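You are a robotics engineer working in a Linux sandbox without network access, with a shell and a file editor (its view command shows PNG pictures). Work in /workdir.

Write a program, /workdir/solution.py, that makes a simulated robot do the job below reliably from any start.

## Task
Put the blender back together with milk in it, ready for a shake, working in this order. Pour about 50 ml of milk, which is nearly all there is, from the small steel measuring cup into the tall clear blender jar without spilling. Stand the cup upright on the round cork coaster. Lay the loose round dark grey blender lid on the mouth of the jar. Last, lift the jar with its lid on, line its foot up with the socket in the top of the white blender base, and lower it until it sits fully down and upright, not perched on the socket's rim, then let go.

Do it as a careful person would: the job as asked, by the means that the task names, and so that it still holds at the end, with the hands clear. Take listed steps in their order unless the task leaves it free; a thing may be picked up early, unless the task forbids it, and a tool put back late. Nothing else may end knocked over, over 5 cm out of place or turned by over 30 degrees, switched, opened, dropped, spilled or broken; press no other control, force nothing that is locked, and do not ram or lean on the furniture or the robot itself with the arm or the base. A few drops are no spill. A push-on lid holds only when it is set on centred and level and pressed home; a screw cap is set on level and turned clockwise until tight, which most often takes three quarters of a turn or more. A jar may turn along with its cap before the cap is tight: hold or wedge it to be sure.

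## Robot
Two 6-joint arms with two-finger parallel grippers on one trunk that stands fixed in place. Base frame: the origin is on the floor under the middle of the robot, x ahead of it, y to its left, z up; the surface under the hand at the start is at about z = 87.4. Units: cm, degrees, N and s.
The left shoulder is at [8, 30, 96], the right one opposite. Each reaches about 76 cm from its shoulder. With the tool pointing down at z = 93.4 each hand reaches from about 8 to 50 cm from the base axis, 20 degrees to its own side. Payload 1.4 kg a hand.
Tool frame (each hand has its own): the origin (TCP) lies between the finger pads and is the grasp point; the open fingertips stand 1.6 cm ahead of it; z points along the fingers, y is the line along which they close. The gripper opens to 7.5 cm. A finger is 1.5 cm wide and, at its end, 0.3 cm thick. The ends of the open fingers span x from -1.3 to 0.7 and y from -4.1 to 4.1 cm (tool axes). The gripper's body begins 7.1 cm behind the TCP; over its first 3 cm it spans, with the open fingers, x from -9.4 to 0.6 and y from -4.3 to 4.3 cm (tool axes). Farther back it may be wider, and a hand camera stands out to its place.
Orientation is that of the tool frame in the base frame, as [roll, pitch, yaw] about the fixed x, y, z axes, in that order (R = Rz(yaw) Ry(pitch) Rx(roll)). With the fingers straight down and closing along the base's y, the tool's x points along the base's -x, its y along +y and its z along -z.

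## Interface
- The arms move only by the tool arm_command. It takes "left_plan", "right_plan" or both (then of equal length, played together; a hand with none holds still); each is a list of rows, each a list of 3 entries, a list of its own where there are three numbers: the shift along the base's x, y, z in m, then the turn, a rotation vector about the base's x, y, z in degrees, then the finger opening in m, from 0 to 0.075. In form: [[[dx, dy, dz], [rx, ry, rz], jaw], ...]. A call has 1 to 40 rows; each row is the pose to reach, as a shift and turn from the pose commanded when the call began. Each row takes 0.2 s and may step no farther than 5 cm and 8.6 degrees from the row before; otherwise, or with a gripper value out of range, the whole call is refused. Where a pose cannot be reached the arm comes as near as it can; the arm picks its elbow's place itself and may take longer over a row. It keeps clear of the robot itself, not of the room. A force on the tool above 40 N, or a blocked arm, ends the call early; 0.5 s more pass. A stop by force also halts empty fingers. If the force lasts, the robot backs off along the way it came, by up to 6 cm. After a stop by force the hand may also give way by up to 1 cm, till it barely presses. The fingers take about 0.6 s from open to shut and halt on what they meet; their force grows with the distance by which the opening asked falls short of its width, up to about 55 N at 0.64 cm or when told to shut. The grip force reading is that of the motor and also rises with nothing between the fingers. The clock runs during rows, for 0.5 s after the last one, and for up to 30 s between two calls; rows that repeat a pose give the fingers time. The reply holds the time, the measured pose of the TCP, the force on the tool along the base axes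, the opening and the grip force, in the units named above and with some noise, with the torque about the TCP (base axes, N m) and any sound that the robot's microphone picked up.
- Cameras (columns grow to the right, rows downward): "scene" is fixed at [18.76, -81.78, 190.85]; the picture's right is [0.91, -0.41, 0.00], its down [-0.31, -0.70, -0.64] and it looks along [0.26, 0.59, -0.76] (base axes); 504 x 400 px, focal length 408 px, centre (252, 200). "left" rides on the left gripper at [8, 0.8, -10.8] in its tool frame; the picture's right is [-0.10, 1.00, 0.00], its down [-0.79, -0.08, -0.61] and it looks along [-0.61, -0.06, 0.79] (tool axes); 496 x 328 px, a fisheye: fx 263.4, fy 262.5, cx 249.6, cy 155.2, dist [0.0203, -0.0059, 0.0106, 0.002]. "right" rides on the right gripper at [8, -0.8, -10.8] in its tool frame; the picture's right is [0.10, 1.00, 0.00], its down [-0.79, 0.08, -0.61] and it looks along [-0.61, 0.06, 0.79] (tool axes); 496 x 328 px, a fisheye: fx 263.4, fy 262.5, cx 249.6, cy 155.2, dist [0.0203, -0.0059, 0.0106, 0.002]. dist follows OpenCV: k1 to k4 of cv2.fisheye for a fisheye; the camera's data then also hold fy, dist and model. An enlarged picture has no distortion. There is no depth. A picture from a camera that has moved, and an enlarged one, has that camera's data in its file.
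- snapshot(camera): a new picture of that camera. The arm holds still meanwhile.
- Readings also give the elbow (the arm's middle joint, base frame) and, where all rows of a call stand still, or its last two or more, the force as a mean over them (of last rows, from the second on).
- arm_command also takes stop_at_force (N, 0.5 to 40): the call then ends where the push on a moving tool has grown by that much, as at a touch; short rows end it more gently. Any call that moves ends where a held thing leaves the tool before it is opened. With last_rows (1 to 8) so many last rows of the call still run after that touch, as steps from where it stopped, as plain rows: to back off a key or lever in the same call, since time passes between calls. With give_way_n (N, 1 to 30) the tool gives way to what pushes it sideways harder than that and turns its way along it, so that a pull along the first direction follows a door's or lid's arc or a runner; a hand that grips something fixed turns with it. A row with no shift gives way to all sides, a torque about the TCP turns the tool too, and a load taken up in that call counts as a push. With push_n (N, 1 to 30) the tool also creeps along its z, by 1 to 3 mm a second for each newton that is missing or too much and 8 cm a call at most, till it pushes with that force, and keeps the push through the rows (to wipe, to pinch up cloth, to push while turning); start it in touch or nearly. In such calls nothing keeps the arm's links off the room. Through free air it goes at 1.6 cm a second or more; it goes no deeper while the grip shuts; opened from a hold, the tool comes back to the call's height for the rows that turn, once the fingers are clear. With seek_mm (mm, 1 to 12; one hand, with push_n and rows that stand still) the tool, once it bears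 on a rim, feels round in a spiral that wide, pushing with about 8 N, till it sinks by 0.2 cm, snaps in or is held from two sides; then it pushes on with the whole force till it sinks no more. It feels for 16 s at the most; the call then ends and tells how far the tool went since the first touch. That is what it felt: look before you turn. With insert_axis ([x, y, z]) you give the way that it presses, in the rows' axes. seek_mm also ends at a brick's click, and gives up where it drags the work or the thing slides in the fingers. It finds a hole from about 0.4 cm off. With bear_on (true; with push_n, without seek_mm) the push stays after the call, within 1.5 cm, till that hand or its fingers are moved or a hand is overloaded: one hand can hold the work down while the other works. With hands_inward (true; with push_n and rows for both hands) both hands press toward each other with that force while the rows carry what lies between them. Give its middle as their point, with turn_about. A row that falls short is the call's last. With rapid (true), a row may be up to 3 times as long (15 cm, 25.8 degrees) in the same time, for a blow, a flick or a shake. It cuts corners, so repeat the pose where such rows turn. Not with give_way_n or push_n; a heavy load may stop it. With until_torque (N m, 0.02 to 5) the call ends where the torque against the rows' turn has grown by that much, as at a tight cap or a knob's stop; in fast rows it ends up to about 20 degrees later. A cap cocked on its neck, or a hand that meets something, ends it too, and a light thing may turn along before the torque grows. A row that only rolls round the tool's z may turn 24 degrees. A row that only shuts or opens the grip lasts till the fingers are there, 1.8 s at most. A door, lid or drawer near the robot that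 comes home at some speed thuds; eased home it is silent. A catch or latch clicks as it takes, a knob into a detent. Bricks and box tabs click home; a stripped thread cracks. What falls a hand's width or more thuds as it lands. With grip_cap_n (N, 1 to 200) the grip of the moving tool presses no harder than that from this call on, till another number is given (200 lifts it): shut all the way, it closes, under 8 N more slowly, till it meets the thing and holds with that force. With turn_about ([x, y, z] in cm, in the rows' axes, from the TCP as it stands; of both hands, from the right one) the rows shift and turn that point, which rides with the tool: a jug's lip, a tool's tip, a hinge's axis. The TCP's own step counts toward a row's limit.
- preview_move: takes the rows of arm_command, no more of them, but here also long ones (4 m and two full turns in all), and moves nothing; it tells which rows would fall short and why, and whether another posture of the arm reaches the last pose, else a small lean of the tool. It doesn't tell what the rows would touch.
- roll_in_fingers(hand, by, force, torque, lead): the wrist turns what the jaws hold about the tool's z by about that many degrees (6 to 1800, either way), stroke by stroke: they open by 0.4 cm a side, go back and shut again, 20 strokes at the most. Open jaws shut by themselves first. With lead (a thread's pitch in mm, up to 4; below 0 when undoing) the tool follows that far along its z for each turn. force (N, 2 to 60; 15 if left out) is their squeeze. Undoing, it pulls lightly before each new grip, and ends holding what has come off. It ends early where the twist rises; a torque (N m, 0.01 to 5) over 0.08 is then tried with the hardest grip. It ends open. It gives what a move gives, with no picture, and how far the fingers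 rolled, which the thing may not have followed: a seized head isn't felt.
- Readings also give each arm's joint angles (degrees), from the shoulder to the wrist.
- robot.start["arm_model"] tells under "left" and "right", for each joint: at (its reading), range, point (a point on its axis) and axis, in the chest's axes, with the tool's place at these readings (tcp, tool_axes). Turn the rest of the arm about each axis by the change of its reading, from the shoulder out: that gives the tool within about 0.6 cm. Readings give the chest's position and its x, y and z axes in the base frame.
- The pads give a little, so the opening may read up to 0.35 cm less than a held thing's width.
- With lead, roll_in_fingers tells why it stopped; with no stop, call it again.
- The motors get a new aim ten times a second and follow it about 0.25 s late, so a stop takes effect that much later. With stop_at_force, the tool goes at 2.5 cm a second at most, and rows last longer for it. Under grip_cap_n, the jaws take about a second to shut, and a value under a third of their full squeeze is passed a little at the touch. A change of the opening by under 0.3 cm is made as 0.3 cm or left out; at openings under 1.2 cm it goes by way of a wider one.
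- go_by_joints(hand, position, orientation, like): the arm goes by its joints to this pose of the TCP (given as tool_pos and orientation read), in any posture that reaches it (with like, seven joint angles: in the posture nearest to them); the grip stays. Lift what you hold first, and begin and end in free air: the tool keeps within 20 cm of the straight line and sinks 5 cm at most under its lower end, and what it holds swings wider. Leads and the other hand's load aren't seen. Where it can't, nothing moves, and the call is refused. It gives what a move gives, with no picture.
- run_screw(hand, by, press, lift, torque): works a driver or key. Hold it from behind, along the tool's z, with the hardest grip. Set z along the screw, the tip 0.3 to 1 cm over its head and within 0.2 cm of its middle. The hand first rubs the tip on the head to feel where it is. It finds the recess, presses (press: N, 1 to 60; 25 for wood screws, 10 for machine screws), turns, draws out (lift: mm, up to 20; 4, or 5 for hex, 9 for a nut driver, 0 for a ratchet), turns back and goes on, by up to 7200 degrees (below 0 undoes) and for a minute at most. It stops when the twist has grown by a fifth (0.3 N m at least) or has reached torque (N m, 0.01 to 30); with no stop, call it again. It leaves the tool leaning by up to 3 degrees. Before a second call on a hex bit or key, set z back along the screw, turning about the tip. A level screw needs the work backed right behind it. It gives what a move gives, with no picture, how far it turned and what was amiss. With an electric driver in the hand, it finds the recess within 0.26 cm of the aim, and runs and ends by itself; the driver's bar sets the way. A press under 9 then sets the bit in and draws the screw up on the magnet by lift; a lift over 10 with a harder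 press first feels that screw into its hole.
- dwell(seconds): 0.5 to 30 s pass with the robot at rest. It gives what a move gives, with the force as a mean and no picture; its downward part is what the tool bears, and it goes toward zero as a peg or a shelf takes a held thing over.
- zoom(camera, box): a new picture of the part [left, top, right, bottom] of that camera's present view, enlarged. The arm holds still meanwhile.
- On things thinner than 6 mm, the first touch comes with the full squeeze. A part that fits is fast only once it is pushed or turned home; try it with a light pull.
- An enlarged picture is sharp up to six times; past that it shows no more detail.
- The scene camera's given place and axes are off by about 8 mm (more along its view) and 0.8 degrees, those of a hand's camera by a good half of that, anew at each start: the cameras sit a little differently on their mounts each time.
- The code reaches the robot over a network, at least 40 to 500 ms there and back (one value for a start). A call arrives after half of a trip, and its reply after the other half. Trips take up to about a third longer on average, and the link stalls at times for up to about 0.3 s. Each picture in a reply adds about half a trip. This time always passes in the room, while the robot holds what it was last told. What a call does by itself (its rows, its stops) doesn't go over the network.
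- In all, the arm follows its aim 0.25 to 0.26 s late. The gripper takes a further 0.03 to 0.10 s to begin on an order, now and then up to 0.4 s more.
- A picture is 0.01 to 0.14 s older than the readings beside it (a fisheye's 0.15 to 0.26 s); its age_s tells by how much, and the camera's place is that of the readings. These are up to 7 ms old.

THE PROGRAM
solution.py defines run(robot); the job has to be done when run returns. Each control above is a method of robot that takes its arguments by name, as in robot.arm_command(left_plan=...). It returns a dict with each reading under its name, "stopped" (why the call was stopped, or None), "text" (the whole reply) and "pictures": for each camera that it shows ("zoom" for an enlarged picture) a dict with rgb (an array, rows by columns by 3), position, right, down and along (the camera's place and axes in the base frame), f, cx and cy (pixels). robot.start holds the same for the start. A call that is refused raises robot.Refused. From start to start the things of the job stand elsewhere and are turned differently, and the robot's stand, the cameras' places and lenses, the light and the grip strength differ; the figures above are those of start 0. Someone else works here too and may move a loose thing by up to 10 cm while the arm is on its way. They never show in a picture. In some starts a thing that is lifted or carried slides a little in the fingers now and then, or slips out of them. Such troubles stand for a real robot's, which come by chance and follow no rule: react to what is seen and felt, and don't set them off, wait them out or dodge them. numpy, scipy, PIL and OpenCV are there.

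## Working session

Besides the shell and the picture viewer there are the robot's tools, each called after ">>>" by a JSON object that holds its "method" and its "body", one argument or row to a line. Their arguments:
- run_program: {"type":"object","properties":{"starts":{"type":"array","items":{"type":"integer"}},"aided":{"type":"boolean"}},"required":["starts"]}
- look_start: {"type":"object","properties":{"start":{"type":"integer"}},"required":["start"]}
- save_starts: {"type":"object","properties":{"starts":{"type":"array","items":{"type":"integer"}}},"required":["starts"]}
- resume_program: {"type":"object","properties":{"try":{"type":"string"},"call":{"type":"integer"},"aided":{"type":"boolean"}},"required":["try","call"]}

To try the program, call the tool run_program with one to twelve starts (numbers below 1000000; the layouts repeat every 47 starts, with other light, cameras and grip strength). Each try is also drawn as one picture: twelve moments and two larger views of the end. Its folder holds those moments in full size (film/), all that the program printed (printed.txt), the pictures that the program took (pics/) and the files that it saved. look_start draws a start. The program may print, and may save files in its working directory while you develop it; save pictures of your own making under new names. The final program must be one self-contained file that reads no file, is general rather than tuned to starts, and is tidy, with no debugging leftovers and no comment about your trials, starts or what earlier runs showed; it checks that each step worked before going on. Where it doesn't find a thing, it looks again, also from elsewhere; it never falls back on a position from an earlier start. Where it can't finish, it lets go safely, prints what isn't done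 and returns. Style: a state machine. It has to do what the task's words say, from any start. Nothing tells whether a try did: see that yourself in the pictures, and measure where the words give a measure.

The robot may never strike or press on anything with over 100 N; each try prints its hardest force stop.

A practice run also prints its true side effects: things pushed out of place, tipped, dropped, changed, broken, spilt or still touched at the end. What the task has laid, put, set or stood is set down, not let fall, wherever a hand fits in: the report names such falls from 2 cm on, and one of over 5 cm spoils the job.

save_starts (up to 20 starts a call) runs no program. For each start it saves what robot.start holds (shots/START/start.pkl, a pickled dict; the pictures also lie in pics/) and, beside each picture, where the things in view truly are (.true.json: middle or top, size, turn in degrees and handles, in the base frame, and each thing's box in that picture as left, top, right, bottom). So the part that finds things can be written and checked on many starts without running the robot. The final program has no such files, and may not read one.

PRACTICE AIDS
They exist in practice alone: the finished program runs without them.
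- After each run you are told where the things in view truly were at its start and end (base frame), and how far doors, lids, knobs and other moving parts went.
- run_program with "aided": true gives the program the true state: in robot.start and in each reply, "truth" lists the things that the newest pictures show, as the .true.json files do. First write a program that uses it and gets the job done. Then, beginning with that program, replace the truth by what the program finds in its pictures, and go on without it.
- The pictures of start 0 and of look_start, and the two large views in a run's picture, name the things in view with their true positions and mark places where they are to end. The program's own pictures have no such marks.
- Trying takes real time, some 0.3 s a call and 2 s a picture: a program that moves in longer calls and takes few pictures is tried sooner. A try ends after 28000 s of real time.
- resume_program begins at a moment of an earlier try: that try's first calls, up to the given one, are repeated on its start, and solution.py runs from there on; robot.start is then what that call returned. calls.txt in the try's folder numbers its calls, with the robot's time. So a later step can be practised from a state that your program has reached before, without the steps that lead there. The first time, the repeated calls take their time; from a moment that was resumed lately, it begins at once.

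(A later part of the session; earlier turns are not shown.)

```bash
cd /workdir; wc -l src/*.py; cat src/p90_job.py
```

```text
  118 src/p10_geometry.py
   92 src/p20_arm.py
  124 src/p30_room.py
   46 src/p40_routes.py
  169 src/p45_body.py
  137 src/p50_camera.py
   32 src/p55_calibration.py
  224 src/p60_outlines.py
  170 src/p65_plans.py
  249 src/p70_senses.py
  198 src/p80_hands.py
  279 src/p90_job.py
 1838 total
# ---------------------------------------------------------------- the job

WANTED_MILK, LEAST_MILK = 53.0, 44.0
MOST_TROUBLES = 16


class Job(Hands):
    """A state machine: each state is a method that does one step, checks it and names the next."""

    def __init__(self, robot):
        super().__init__(robot)
        self.counter, self.sightings, self.calibrated = None, {hand: [] for hand in SIDE}, False
        self.milk, self.poured, self.pours, self.tipped = None, None, 0, False
        self.troubles, self.troubles_in_hand = 0, 0

    def run(self):
        state = self.survey
        while state:
            try:
                state = state()
            except (Trouble, self.robot.Refused) as trouble:
                print(f"{state.__name__}: {trouble}")
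                self.troubles += 1
                self.troubles_in_hand = (self.troubles_in_hand + 1) * (self.held is not None)
                if self.troubles < MOST_TROUBLES:
                    state = self.recover
                else:
                    state = self.give_up if self.troubles < MOST_TROUBLES + 4 else None
        left = [step for step, done in self.steps().items() if not done]
        print("Not done: " + "; ".join(left) if left else "The blender is ready.")

    def rests_in_place(self, name, within, lean):
        """Whether a thing was last seen to rest on what it is meant for."""
        under, height = RESTS[name]
        if name not in self.things or under not in self.things or name in self.lost:
            return False
        T, under = self.things[name], self.things[under]
        return apart(T, under) < within and abs(T[2, 3] - under[2, 3] - height) < 0.8 and tilt_of(T) < lean

    def steps(self):
        closed = "closed jar" in self.things or bool(self.held) and self.held.name == "closed jar"
        return {"pour the milk": self.tipped,
                "stand the cup on the coaster": self.rests_in_place("cup", 1.3, 5.0),
                "lay the lid on the jar": closed,
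                "seat the jar in the base": self.rests_in_place("closed jar", 1.0, 4.0)}

    def next_step(self):
        """The first state whose work is still to do; a thing that it has no use for is put aside first."""
        if not self.calibrated:
            return self.calibrate if "kitchen" in self.things else self.survey
        tipped, cup_stands, closed, seated = self.steps().values()
        if not tipped:
            state, name = self.take_cup, "cup"
        elif not cup_stands:
            state, name = self.stand_cup, "cup"
        elif self.poured is None:
            state, name = self.check_milk, None
        elif not closed:
            lid_waits = "lid" in self.things and self.things["lid"][2, 3] < COUNTER + 1
            state, name = (self.place_jar, "jar") if lid_waits else (self.take_lid, "lid")
        else:
            state, name = (self.inspect, None) if seated else (self.take_jar, "closed jar")
        return self.free_hand if self.held and (self.held.name != name or self.troubles_in_hand > 3) else state

    def survey(self):
        for arm in self.arms:
            if arm.tool()[2, 3] < COUNTER + 5:
                arm.follow([shifted(arm.tool(), [-2, 0, 14])])
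        self.park()
        self.counter = CounterMap(self.strips())
        self.find("base")
        self.things["kitchen"] = self.things["base"]
        return self.calibrate

    def calibrate(self):
        """Finds the errors of the arms and the cameras, so that all agree on where things are."""
        for name in ("jar", "cup", "lid", "coaster"):
            self.find(name)
        for arm in self.arms:
            self.sight_counter(arm, self.counter, self.sightings[arm.hand])
        T = true_cameras(self.scene, self.arms, sum(self.sightings.values(), []))
        for name, old in self.things.items():
            self.things[name] = standing(*self.scene.ground(old[:3, 3], T), heading_of(old))
        self.scene.T, self.calibrated = T, True
        for name in without(self.things, "kitchen"):
            self.find(name)
        return self.next_step()

    def measure_milk(self):
        """Millilitres in the standing cup, seen from two sides where a hand can get there."""
        self.find("cup")
        cup = self.things["cup"]
        for arm in sorted(self.arms, key=lambda a: -SIDE[a.hand] * cup[1, 3]):
            self.park(self.other(arm))
            helper = self.post(arm, "cup", cup, (22, 40), (42, 58))
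            self.watch()
            milk = milk_seen(self.looks("cup", cup, 0.0, helper=helper), cup)
            if milk is not None:
                return milk
        raise Trouble("the level of the milk cannot be seen")

    def take_cup(self):
        def finish_with(arm, grip):
            to_coaster = min(coaster_strain(arm, grip, self.things).min(), MOVE_COST + 1)
            return pour_strain(arm, grip, self.things).min() + to_coaster

        if self.milk is None:
            self.milk = self.measure_milk()
        self.find("cup")
        self.find("jar")
        return self.pour if self.make("cup", self.plan("cup", finish_with)) else self.take_cup

    def pour(self):
        """Tips the cup just so far that it keeps what is not wanted."""
        _, arm, grip, _ = self.held
        jar, heading = self.things["jar"], HEADINGS[easiest(pour_strain(arm, grip, self.things))]
        self.carry(pouring(jar, grip, heading, 0))
        self.see_held()
        kept = self.milk - WANTED_MILK - 3 * self.pours
        onset, last = tilt_that_leaves(self.milk + 15), tilt_that_leaves(kept) if kept > 2 else MOST_TILT
        self.bring(*pouring(jar, grip, heading, np.linspace(0, onset, 8)), angle=5.0)
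        self.watch()
        self.see_held()
        self.bring(*pouring(jar, grip, heading, np.linspace(onset, last - 5, 12)), angle=2.0)
        self.see_held()
        self.hold_at(pouring(jar, grip, heading, last))
        self.robot.dwell(seconds=6)
        self.tipped, self.poured, self.pours = True, None, self.pours + 1
        self.bring(*pouring(jar, grip, heading, np.linspace(last, 0, 12)), angle=5.0)
        return self.stand_cup

    def stand_cup(self):
        if not self.held:
            self.find("cup")
            self.find("coaster")
        if self.make("cup", self.plan("cup", lambda arm, grip: coaster_strain(arm, grip, self.things).min())):
            costs = coaster_strain(self.held.arm, self.held.grip, self.things)
            self.set_down(coaster_places(self.things)[easiest(costs)])
            self.find("coaster")
            if not self.steps()["stand the cup on the coaster"]:
                raise Trouble("the cup stands off the middle of the coaster")
        return self.next_step()

    def check_milk(self):
        left = self.measure_milk()
        self.poured = self.milk - left
        print(f"About {self.poured:.0f} of {self.milk:.0f} ml are in the jar.")
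        self.tipped = self.poured > LEAST_MILK or left < 6 or self.pours > 2
        return self.next_step()

    def seating_cost(self, arm, grip):
        return seat_strain(arm, grip, self.things, self.scene.eye).min()

    def place_jar(self):
        """Stands the jar where the lid can be laid on it and from where it can be lifted onto the base."""
        self.find("jar")
        move = self.plan("jar", self.seating_cost, lambda jars: lid_strain_at(self.arms, self.things, jars))
        if move.place is not None:
            self.make("jar", move)
            return self.place_jar
        return self.free_hand if self.held else self.take_lid

    def take_lid(self):
        self.find("lid")
        self.find("jar")
        move = self.plan("lid", lambda arm, grip: lid_strain(arm, grip, self.things, self.things["jar"]).min())
        return self.lay_lid if self.make("lid", move) else self.take_lid

    def lay_lid(self):
        _, arm, grip, _ = self.held
        best = easiest(lid_strain(arm, grip, self.things, self.things["jar"]))
        above = shifted(lid_places(self.things["jar"])[best], LIFT * UP)
        self.carry(above)
        for aside in (0, -0.35, 0.35, 0):
            self.lift(above)
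            self.refine("jar")
            place = dipping(arm, lid_places(self.things["jar"])[best], 0, aside, 0, 0)
            self.dip_lid(place)
            if self.held_pose()[2, 3] < place[2, 3] + 0.25:
                break
        self.let_go()
        self.refine("jar")
        if not (self.see_askew("lid", hand=arm) and self.rests_in_place("lid", 0.6, 2.0)):
            raise Trouble("the lid does not lie flat on the jar")
        del self.things["lid"]
        self.things["closed jar"] = self.things.pop("jar")
        return self.next_step()

    def dip_lid(self, place):
        """Dips the near edge of the lid into the jar's mouth, draws it to the wall, and lets the far edge down."""
        arm = self.held.arm
        self.hover(dipping(arm, place, 0.6, 0, LIFT))
        self.bring(dipping(arm, place, 0.6, 0, 0.7), dipping(arm, place, -0.5, 0, 0.7), step=0.3)
        self.bring(dipping(arm, place, -0.5, 0, -0.1, 0), step=0.3, angle=1.0, touching=True)
        self.lower(place)

    def take_jar(self):
        self.find("closed jar")
        self.refine("base")
        return self.seat_jar if self.make("closed jar", self.plan("closed jar", self.seating_cost)) else self.take_jar

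    def seat_jar(self):
        _, arm, grip, _ = self.held
        seat = seat_places(self.things)[easiest(seat_strain(arm, grip, self.things, self.scene.eye))]
        clear = shifted(seat, (SOCKET_DEPTH + LIFT) * UP)
        self.carry(clear)
        helper = self.post_at_socket(self.other(arm))
        for ahead, aside in ((0.9, 0), (1.3, 0), (1.1, 0.6), (1.1, -0.6)):
            self.hover(dipping(arm, seat, ahead, aside, SOCKET_DEPTH + 1.8), helper)
            self.ease_in(seat, ahead, aside)
            self.see_held(helper)
            if self.held_pose()[2, 3] < seat[2, 3] + 1.2 and apart(self.held_pose(), seat) < 1.5:
                arm.bear(0)
                self.let_go()
                return self.inspect
            self.bring(clear, step=0.5, touching=True)
        raise Trouble("the jar's foot does not enter the socket")

    def ease_in(self, seat, ahead, aside):
        """Dips the near edge of the foot into the socket, draws it back till it drops, and rights the jar."""
        arm, floor = self.held.arm, seat[2, 3]
        self.bring(dipping(arm, seat, ahead, aside, SOCKET_DEPTH - 0.5), dipping(arm, seat, ahead - 0.5, aside, -1.0),
                   step=0.4)
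        self.feel_down([dipping(arm, seat, back, 0.7 * (-1) ** i, -1.0)
                        for i, back in enumerate(np.arange(ahead - 0.8, -1.2, -0.3))], floor + 1.7)
        self.feel_down([dipping(arm, seat, back, 0, -1.0, 0) for back in (0, -0.4, 0.4, 0)], floor + 0.4)

    def post_at_socket(self, arm):
        """Brings a hand's camera level with the socket and makes it agree with the scene camera on where that is."""
        base, outline = self.things["base"], whole("base")
        if not self.post(arm, "base", base, (30, 70), (8, 30)):
            return None
        looks = self.looks("base", base, helper=arm)[1:]
        seen = polish(looks, outline, base, base, [0.4, 0.4, 0.4, 0, 0, 0])
        if score(looks, outline, seen) < 0.6 * LEAST["base"][0]:
            return None
        arm.errors[6:9] += (base - seen)[:3, 3]
        return arm

    def inspect(self):
        """With the hands clear, looks whether all still holds."""
        self.park()
        self.find("cup")
        self.find("coaster")
        if not (self.see_askew("closed jar") and all(self.steps().values())):
            raise Trouble("not everything is in its place")

    def free_hand(self):
        self.put_aside()
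        self.troubles_in_hand = 0
        return self.next_step()

    def back_off(self):
        """Takes the hand away from a thing that it does not hold, and a held thing off its support."""
        if self.held and not self.holds():
            self.let_go()
        elif self.way_out:
            self.withdraw()
        elif self.held and room_gap(moved_balls(self.held_pose(), SKIN[self.held.name]), self.things) < 0.5:
            self.lift(shifted(self.held_pose(), LIFT * UP))

    def recover(self):
        self.back_off()
        gone = self.gone()
        self.lost.update(gone)
        for name in gone:
            self.find(name)
        return self.next_step()

    def give_up(self):
        self.back_off()
        self.lost.update(self.gone())
        if self.held:
            self.put_aside()
        self.park()


def run(robot):
    Job(robot).run()
```

```bash
cd /workdir; cat src/p70_senses.py src/p80_hands.py
```

```text
# ---------------------------------------------------------------- moving about and looking

# T is the pose of the thing in the tool's frame.
Held = namedtuple("Held", "name arm grip T")


class Moved(Trouble):
    """A thing is no longer where it was seen."""


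class Body:
    """Both arms and the three cameras, with what is known of the things."""

    STRIPS = [(50, -46), (50, -13), (50, 20)]
    SIGHT = unit(np.array([0, -0.25, 1.0]))

    def __init__(self, robot):
        self.robot, self.rng = robot, np.random.default_rng(0)
        self.arms = [Arm(robot, hand) for hand in SIDE]
        self.scene = View(robot.start["pictures"]["scene"])
        self.things, self.lost, self.held = {}, set(), None

    def other(self, arm):
        return self.arms[arm is self.arms[0]]

    def free_arms(self):
        return [arm for arm in self.arms if not self.held or arm is not self.held.arm]

    def held_pose(self):
        return self.held.arm.tool() @ self.held.T

    def in_way_of(self, arm):
        """Balls of the other arm and of what it holds."""
        balls = self.other(arm).balls()
        if self.held and self.held.arm is not arm:
            return np.vstack([balls, moved_balls(self.held_pose(), SKIN[self.held.name])])
        return balls

    def travel(self, arm, path, step, angle, pauses=()):
        """Follows a path. Before it, and at some distances from its end, it looks whether anything has moved."""
        left = np.linalg.norm(path[:, :3, 3] - path[-1, :3, 3], axis=1)
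        for leg in np.split(path, sorted({np.argmax(left < far) for far in pauses if left[0] > far + 3})):
            self.watch()
            arm.follow(leg, step, angle)

    def reach(self, arm, postures, pauses=()):
        """Goes to the first of the postures to which there is a way; tells whether there was one."""
        for q in postures[:3]:
            path = arm.route(q, self.things, self.in_way_of(arm), self.rng)
            if path is not None:
                self.travel(arm, path, 4.5, 8.0, pauses)
                return True
        return False

    def go(self, arm, q, pauses=()):
        if not self.reach(arm, [q, q], pauses):
            raise Trouble(f"there is no free way for the {arm.hand} arm")

    def park(self, *arms):
        for arm in arms or self.free_arms():
            if np.abs(arm.q - PARKED).max() > 5:
                self.go(arm, PARKED)

    def viewpoints(self, arm, name, T, distances, slopes):
        """Free postures from which the hand's camera sees a thing, nearest first."""
        middle, radius = bounds(name, T)
        low, high = [-130, -15, -50, distances[0]], [130, 80, 50, distances[1]]
        heading, lean, roll, far = self.rng.uniform(low, high, (8000, 4)).T
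        cameras = (pose(pointing(heading, lean, roll)) @ arm.mount)[:, :3, :3]
        sight = cameras @ self.SIGHT
        eyes, slope = middle - far[:, None] * sight, -np.degrees(np.arcsin(sight[:, 2]))
        q = arm.joints(pose(cameras, eyes) @ inv(arm.mount))
        fine = np.flatnonzero((arm.room(q) > 8) & (slope > slopes[0]) & (slope < slopes[1]))[:600]
        rays = np.linspace(np.c_[eyes[fine], np.ones(len(fine))], np.r_[middle, radius / 3], 14, axis=1)[:, :11]
        clear = np.minimum(room_gap(rays, without(self.things, name, "coaster"), worktop=False),
                           ball_gap(rays, self.other(arm).balls())) > 0
        fine = fine[clear & (arm.gap(q[fine], arm.jaw, self.things, self.in_way_of(arm)) > 3.5)]
        cost = np.linalg.norm(q[fine] - arm.q, axis=1) - 3 * np.minimum(arm.room(q[fine]), 20) + 3 * far[fine]
        return q[fine[np.argsort(cost)]]

    def post(self, arm, name, T, distances, slopes):
        """Brings a hand's camera to where it sees a thing. Gives the arm, or None if it does not get there."""
        return arm if self.reach(arm, self.viewpoints(arm, name, T, distances, slopes)) else None

    def enlarged(self, camera, wide, *regions):
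        """The part of a camera's wide view that holds some balls, each a middle and a radius."""
        uv = wide.project(np.vstack([middle + radius * DIRECTIONS for middle, radius in regions]))
        span = np.clip(np.ptp(uv, axis=0), wide.size / 6, wide.size)
        low = np.clip((uv.min(0) + uv.max(0) - span) / 2, 0, wide.size - span)
        reply = self.robot.zoom(camera=camera, box=[int(c) for c in np.r_[low, low + span]])
        view = View(reply["pictures"]["zoom"])
        view.T = wide.T @ inv(wide.given) @ view.given
        return view

    def strips(self):
        return [self.enlarged("scene", self.scene, (np.array([x, y, COUNTER + 2]), 22)) for x, y in self.STRIPS]

    def hand_view(self, arm):
        return View(self.robot.snapshot(camera=arm.hand)["pictures"][arm.hand], arm.camera())

    def look_at(self, view, name, T):
        """The edges of a view, without those of the arms and the other things in front of a thing."""
        things = {**self.things, self.held.name: self.held_pose()} if self.held else self.things
        covers = [moved_balls(at, COVERS[other]) for other, at in without(things, name).items() if other in COVERS]
        balls = np.vstack([arm.balls() for arm in self.arms] + covers)
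        far = np.linalg.norm(balls[:, :3] - view.eye, axis=1)
        return Look(view, balls[(far > balls[:, 3] + 1.5) & (far < np.linalg.norm(bounds(name, T)[0] - view.eye) + 4)])

    def looks(self, name, T, reach=2.0, hand=None, helper=None):
        """Looks at a thing by the scene camera, the camera of the working hand and, enlarged, that of a helper."""
        region = bounds(name, T, reach)
        views = [self.enlarged("scene", self.scene, region)]
        if hand:
            views.append(self.hand_view(hand))
        if helper:
            views.append(self.enlarged(helper.hand, self.hand_view(helper), region))
        return [self.look_at(view, name, T) for view in views]

    def gone(self):
        """The things that are missing from their places, though these can be seen."""
        things = without(self.things, "kitchen", *self.lost)
        if not things:
            return []
        overview = self.enlarged("scene", self.scene, *(bounds(*thing) for thing in things.items()))
        return [name for name, T in things.items()
                if missing([self.look_at(overview, name, T)], name, T) and missing(self.looks(name, T), name, T)]

    def watch(self):
        gone = self.gone()
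        if gone:
            raise Moved(f"the {gone[0]} has moved")

    def note(self, name, T):
        self.things[name] = T
        self.lost.discard(name)

    def refine(self, name, **cameras):
        """Measures a known thing afresh; tells whether it is seen about where it was."""
        T, (body, handle) = self.things[name], OUTLINES[name]
        looks = self.looks(name, T, **cameras)
        T = polish(looks, whole(name), T, T, [0.4, 0.4, 0, 0, 0, 0 if handle is None else 1.5])
        seen = score(looks, body, T) > LEAST[name][0]
        if seen:
            self.note(name, T)
        return seen

    def taken(self, name, T):
        """Whether another thing is known to stand at a place."""
        others = without(self.things, name, "kitchen", *self.lost)
        return any(apart(T, at) < 6 and {name, other} != {"cup", "coaster"} for other, at in others.items())

    def spot(self, name, T, reach, **cameras):
        """Notes where a thing stands, and how it is turned, if it is seen within reach of T; tells whether it is."""
        T, sure = fit_standing(self.looks(name, T, reach, **cameras), name, T, reach)
        if self.taken(name, T):
            return False
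        if reach > 4:
            return sure > 0.7 and self.spot(name, T, 0.8, **cameras)
        if sure >= 1:
            self.note(name, T)
        return sure >= 1

    def see_askew(self, name, **cameras):
        """Measures a thing that may sit too high or tilted on another; tells whether it is seen."""
        T, outline = self.things[name], whole(name)
        looks = self.looks(name, T, 4.0, **cameras)
        spread = np.array([0.2, 0.2, 0.15, 1.0, 1.0, 0 if OUTLINES[name][1] is None else 2.0])
        guesses = ((T, 1), (T, 4), (shifted(T, SOCKET_DEPTH * UP), 4))
        fits = np.array([polish(looks, outline, guess, guess, wider * spread) for guess, wider in guesses])
        best = fits[(matched(looks, outline, fits)[0] - [0, 0.03, 0.05]).argmax()]
        seen = score(looks, OUTLINES[name][0], best) > LEAST[name][0]
        if seen:
            self.note(name, best)
        return seen

    def spot_near(self, name):
        T = self.things[name]
        return self.see_askew(name) if T[2, 3] > COUNTER + 1 else self.spot(name, T, 12)

    def candidates(self, name):
        """The likeliest places for a thing anywhere on the counter."""
        if name == "base":
            views, spans = [self.enlarged("scene", self.scene, (np.array([76, -22, COUNTER + 16]), 26))], ((60, 92), (-50, 5))
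        else:
            views, spans = self.strips(), ((30, 72), (-70, 45))
        looks = [self.look_at(view, name, standing(60, 0, COUNTER)) for view in views]
        x, y = (np.arange(*span, 0.3) for span in spans)
        places = best_places(looks, OUTLINES[name][0][::3], standing(0, 0, COUNTER), x, y, 12)
        fits = [fit_standing(looks, name, T, 0.5) for T in places if not self.taken(name, T)]
        return [T for T, _ in sorted(fits, key=lambda fit: -fit[1])[:3]]

    def find(self, name):
        """Finds a thing that is not in hand: where it was, near there, anywhere, and then with the hands' cameras."""
        if self.held and self.held.name == name:
            return
        if name in self.things:
            if self.refine(name) or name in self.lost and self.spot_near(name):
                return
            self.park()
            if self.refine(name) or self.spot_near(name):
                return
        self.lost.add(name)
        self.park()
        guesses = self.candidates(name)
        if any(self.spot(name, T, 1.5) for T in guesses):
            return
        sweep = [standing(48, y, COUNTER) for y in (-45, -25, -5, 15)] * (name != "base")
        for T in ([self.things[name]] if name in self.things else []) + guesses[:1] + sweep:
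            for arm in sorted(self.free_arms(), key=lambda a: -SIDE[a.hand] * T[1, 3]):
                if self.post(arm, name, T, (35, 50), (45, 80)):
                    seen = self.spot(name, T, 12, helper=arm)
                    self.park(arm)
                    if seen:
                        return
        raise Trouble(f"the {name} is not to be found")

    def calibration_postures(self, arm, count):
        """Postures that show the counter to the hand's camera and differ as much as may be."""
        q = self.rng.uniform(JOINT_LOW, JOINT_HIGH, (60000, 6))
        q[:, 0] = self.rng.uniform(-25, 55, len(q))
        q = q[joint_room(q) > 12]
        C = arm.camera(q)
        sight, high = C[:, :3, :3] @ self.SIGHT, C[:, 2, 3] - COUNTER
        x, y, _ = (C[:, :3, 3] - sight * (high / sight[:, 2])[:, None] - self.things["kitchen"][:3, 3]).T
        q = q[(sight[:, 2] < -0.55) & (high > 15) & (x > -34) & (x < -18) & (y > -25) & (y < 45)]
        q = q[arm.gap(q, WIDE, self.things) > 5.5]
        chosen = [q[0]]
        while len(chosen) < count:
            chosen.append(q[cdist(q / q.std(0), chosen / q.std(0)).min(1).argmax()])
        return chosen

    def sight_counter(self, arm, counter, found):
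        """Adds to found pictures of the counter from many postures, each located on the counter's map."""
        for _ in range(3):
            if len(found) >= 6:
                break
            todo = self.calibration_postures(arm, 8)
            while todo and len(found) < 8:
                if self.reach(arm, [todo.pop(cdist([arm.q], todo).argmin())]):
                    view = self.hand_view(arm)
                    match = counter.locate(view)
                    if match:
                        some = self.rng.permutation(len(match[0]))[:60]
                        found.append((arm, arm.q, view, match[0][some], match[1][some]))
        self.park(arm)
        if len(found) < 4:
            raise Trouble(f"the {arm.hand} camera does not recognise the counter")


# ---------------------------------------------------------------- taking, carrying and putting down

# Weight in N and the place of its centre.
LOADS = {"cup": (1.2, [1, 0, 2]), "lid": (1.0, [0, 0, 1.3]),
         "jar": (5.5, [0.5, 0, 9]), "closed jar": (6.4, [0.5, 0, 11])}
# What a thing is meant to rest on, and how high that is.
RESTS = {"cup": ("coaster", COASTER_TOP), "lid": ("jar", LID_ON_JAR[2, 3]), "closed jar": ("base", SOCKET_FLOOR)}
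# The usual shifts and turns of a thing in the fingers, in the tool's axes.
SLIDE = np.array([0.25, 0.12, 0.25, 1.2, 3.0, 1.2])
PAUSES = (24, 11)


class Hands(Body):
    """Handles one thing at a time."""

    def __init__(self, robot):
        super().__init__(robot)
        self.failed_grips, self.way_out = [], None

    def plan(self, name, finish_with, finish_from=lambda poses: np.zeros(len(poses))):
        T = self.held_pose() if self.held else self.things[name]

        def usable(arm, grip):
            if self.held:
                return 0.0 if arm is self.held.arm and grip is self.held.grip else np.inf
            failures = sum(arm is a and grip is g for a, g in self.failed_grips)
            return grip_strain(arm, grip, T[None], without(self.things, name))[0] + 1.0 * failures

        move = plan_move(name, T, self.arms, self.things, finish_with, finish_from, usable)
        if not np.isfinite(move.cost):
            raise Trouble(f"no grip on the {name} leads to its goal")
        return move

    def make(self, name, move):
        """Takes the thing if need be, and puts it down where the move says; tells whether it is now in hand."""
        if not self.held:
            self.take(name, move.arm, move.grip)
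        if move.place is not None:
            self.set_down(move.place)
        return self.held is not None

    def see_from(self, arm, name):
        """The pose of a thing as the hand that waits before it has to go by."""
        T, (body, handle) = self.things[name], OUTLINES[name]
        looks = self.looks(name, T, hand=arm)
        T = polish(looks, whole(name), T, T, [0.3, 0.3, 0.15, 0, 0, 0 if handle is None else 1.5])
        if any(score(looks, part, T) < 0.8 * least for part, least in zip(OUTLINES[name], LEAST[name])):
            self.park(arm)
            self.spot_near(name)
            raise Moved(f"the {name} is not where the hand went for it")
        return T

    def take(self, name, arm, grip):
        self.park(self.other(arm))
        arm.set_jaw(grip.jaw)
        planned = self.things[name]
        self.failed_grips.append((arm, grip))
        self.go(arm, arm.joints(planned @ shifted(grip.T, grip.back)), PAUSES)
        T = self.see_from(arm, name)
        self.way_out = arm, T[:3, :3] @ grip.back, grip.jaw
        arm.settle(T @ shifted(grip.T, grip.back), 0.2)
        arm.follow([T @ shifted(grip.T, 0.25 * grip.back)], 1.5)
        arm.follow([T @ grip.T], 0.8)
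        arm.settle(T @ grip.T)
        arm.set_jaw(0)
        if not grip.widths[0] < arm.width < grip.widths[1]:
            raise Trouble(f"the fingers did not close on the {name} as they should")
        self.held, self.way_out = Held(name, arm, grip, inv(arm.tool()) @ T), None
        del self.things[name]
        self.lift(shifted(T, LIFT * UP))
        self.see_held()
        self.hold_at(shifted(T, LIFT * UP))
        self.failed_grips.pop()

    def holds(self):
        return self.held.arm.width > 0.6 * self.held.grip.widths[0]

    def feel_held(self):
        if not self.holds():
            raise Trouble(f"the {self.held.name} has slipped out of the fingers")

    def see_held(self, helper=None):
        """Measures how the thing sits in the fingers, for it may have slid."""
        self.feel_held()
        name, arm, _, _ = self.held
        T, outline = self.held_pose(), whole(name)
        looks = self.looks(name, T, hand=None if helper else arm, helper=helper)
        fits = np.array([polish(looks, outline, T, arm.tool(), wider * SLIDE) for wider in (1, 2, 4)])
        best = fits[(matched(looks, outline, fits)[0] - [0, 0.01, 0.03]).argmax()]
        if score(looks, outline, best) > 0.7 * LEAST[name][0]:
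            self.held = self.held._replace(T=inv(arm.tool()) @ best)

    def bring(self, *poses, step=1.0, angle=2.5, touching=False):
        """Moves the held thing straight through some poses."""
        self.held.arm.follow([T @ inv(self.held.T) for T in poses], step, angle, touching)
        self.feel_held()

    def hold_at(self, T):
        self.held.arm.settle(T @ inv(self.held.T), 0.15 + 0.015 * self.held.arm.load[3])

    def carry(self, goal):
        """Takes the held thing, upright, around all obstacles to a pose."""
        name, arm, _, in_tool = self.held
        self.park(self.other(arm))
        start, others = upright(self.held_pose()), self.in_way_of(arm)
        heading = heading_of(start)

        def tools(states):
            return standing(*states.T) @ inv(in_tool)

        def gap_of(states):
            q, skin = arm.joints(tools(states)), moved_balls(standing(*states.T), SKIN[name])
            reaches, q = arm.room(q) > -3, np.nan_to_num(q)
            gaps = [arm.gap(q, arm.width, self.things, others), room_gap(skin, self.things),
                    ball_gap(skin, others) - 2, box_distance(skin[..., :3], TRUNK).min(-1),
                    ball_gap(skin, arm.balls(q)[:, -len(UPPER_BALLS):])]
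            return np.where(reaches, np.minimum.reduce(gaps), -99)

        short = wrapped(heading_of(goal) - heading)
        for change in (short, short - 360 * np.sign(short)):
            states = find_route(np.r_[start[:3, 3], heading], np.r_[goal[:3, 3], heading + change],
                                np.array([1, 1, 1, 4.0]), np.array([9, 10, 9, 25.0]), gap_of, self.rng)
            if states is not None:
                self.travel(arm, tools(states), 2.5, 5.0, PAUSES)
                self.feel_held()
                return self.watch()
        raise Trouble(f"there is no free way for the {name}")

    def hover(self, T, helper=None):
        """Holds the thing exactly at a pose, going by how it is seen to sit in the fingers."""
        for _ in range(3):
            self.see_held(helper)
            near = self.held.arm.miss(T @ inv(self.held.T)) < 0.6
            self.hold_at(T)
            if near:
                return

    def lift(self, T):
        weight, centre = LOADS[self.held.name]
        self.held.arm.bear(weight, placed(self.held.T, [centre])[0])
        self.bring(T, step=0.8)

    def lower(self, T):
        """Lowers the thing to where it should rest and lets its support take the weight."""
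        self.bring(shifted(T, -0.2 * UP), step=0.3)
        self.held.arm.bear(0)
        if self.held_pose()[2, 3] - T[2, 3] > 1.0:
            self.lift(shifted(T, LIFT * UP))
            raise Trouble(f"the {self.held.name} came to rest too high")

    def feel_down(self, poses, height):
        """Slides the held thing through the poses until it has sunk below a height."""
        for T in poses:
            if self.held_pose()[2, 3] > height:
                self.bring(T, step=0.4, angle=1.0, touching=True)

    def resting(self, name, T):
        """Where a thing comes to stand that leaves the hand at T."""
        under, height = RESTS.get(name, (None, 0))
        on_it = under in self.things and apart(T, self.things[under]) < 3
        heading = 0 if OUTLINES[name][1] is None else heading_of(upright(T))
        return standing(T[0, 3], T[1, 3], COUNTER + on_it * height, heading)

    def let_go(self):
        name, arm, grip, _ = self.held
        T = self.held_pose()
        self.things[name], self.held = self.resting(name, T), None
        self.way_out = arm, upright(T)[:3, :3] @ grip.back, grip.jaw
        self.withdraw()

    def withdraw(self):
        """Opens the hand that is at a thing and draws it back."""
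        (arm, way, jaw), self.way_out = self.way_out, None
        arm.relax()
        arm.set_jaw(jaw)
        arm.follow([shifted(arm.tool(), way)], 1.2)

    def set_down(self, T):
        name, arm, _, _ = self.held
        self.carry(shifted(T, LIFT * UP))
        self.hover(shifted(T, LIFT * UP))
        self.hold_at(shifted(T, 0.7 * UP))
        self.lower(T)
        self.let_go()
        if not self.refine(name, hand=arm):
            self.find(name)

    def put_aside(self):
        """Stands the held thing on the nearest free place that the hand reaches."""
        name, arm, grip, _ = self.held
        places = free_places(name, self.things)
        costs = grip_strain(arm, grip, places, self.things) + apart(places, self.held_pose()) / 10
        if not np.isfinite(costs).any():
            raise Trouble(f"there is no free place for the {name}")
        self.failed_grips.append((arm, grip))
        self.set_down(places[(costs + self.rng.random(len(costs))).argmin()])
```

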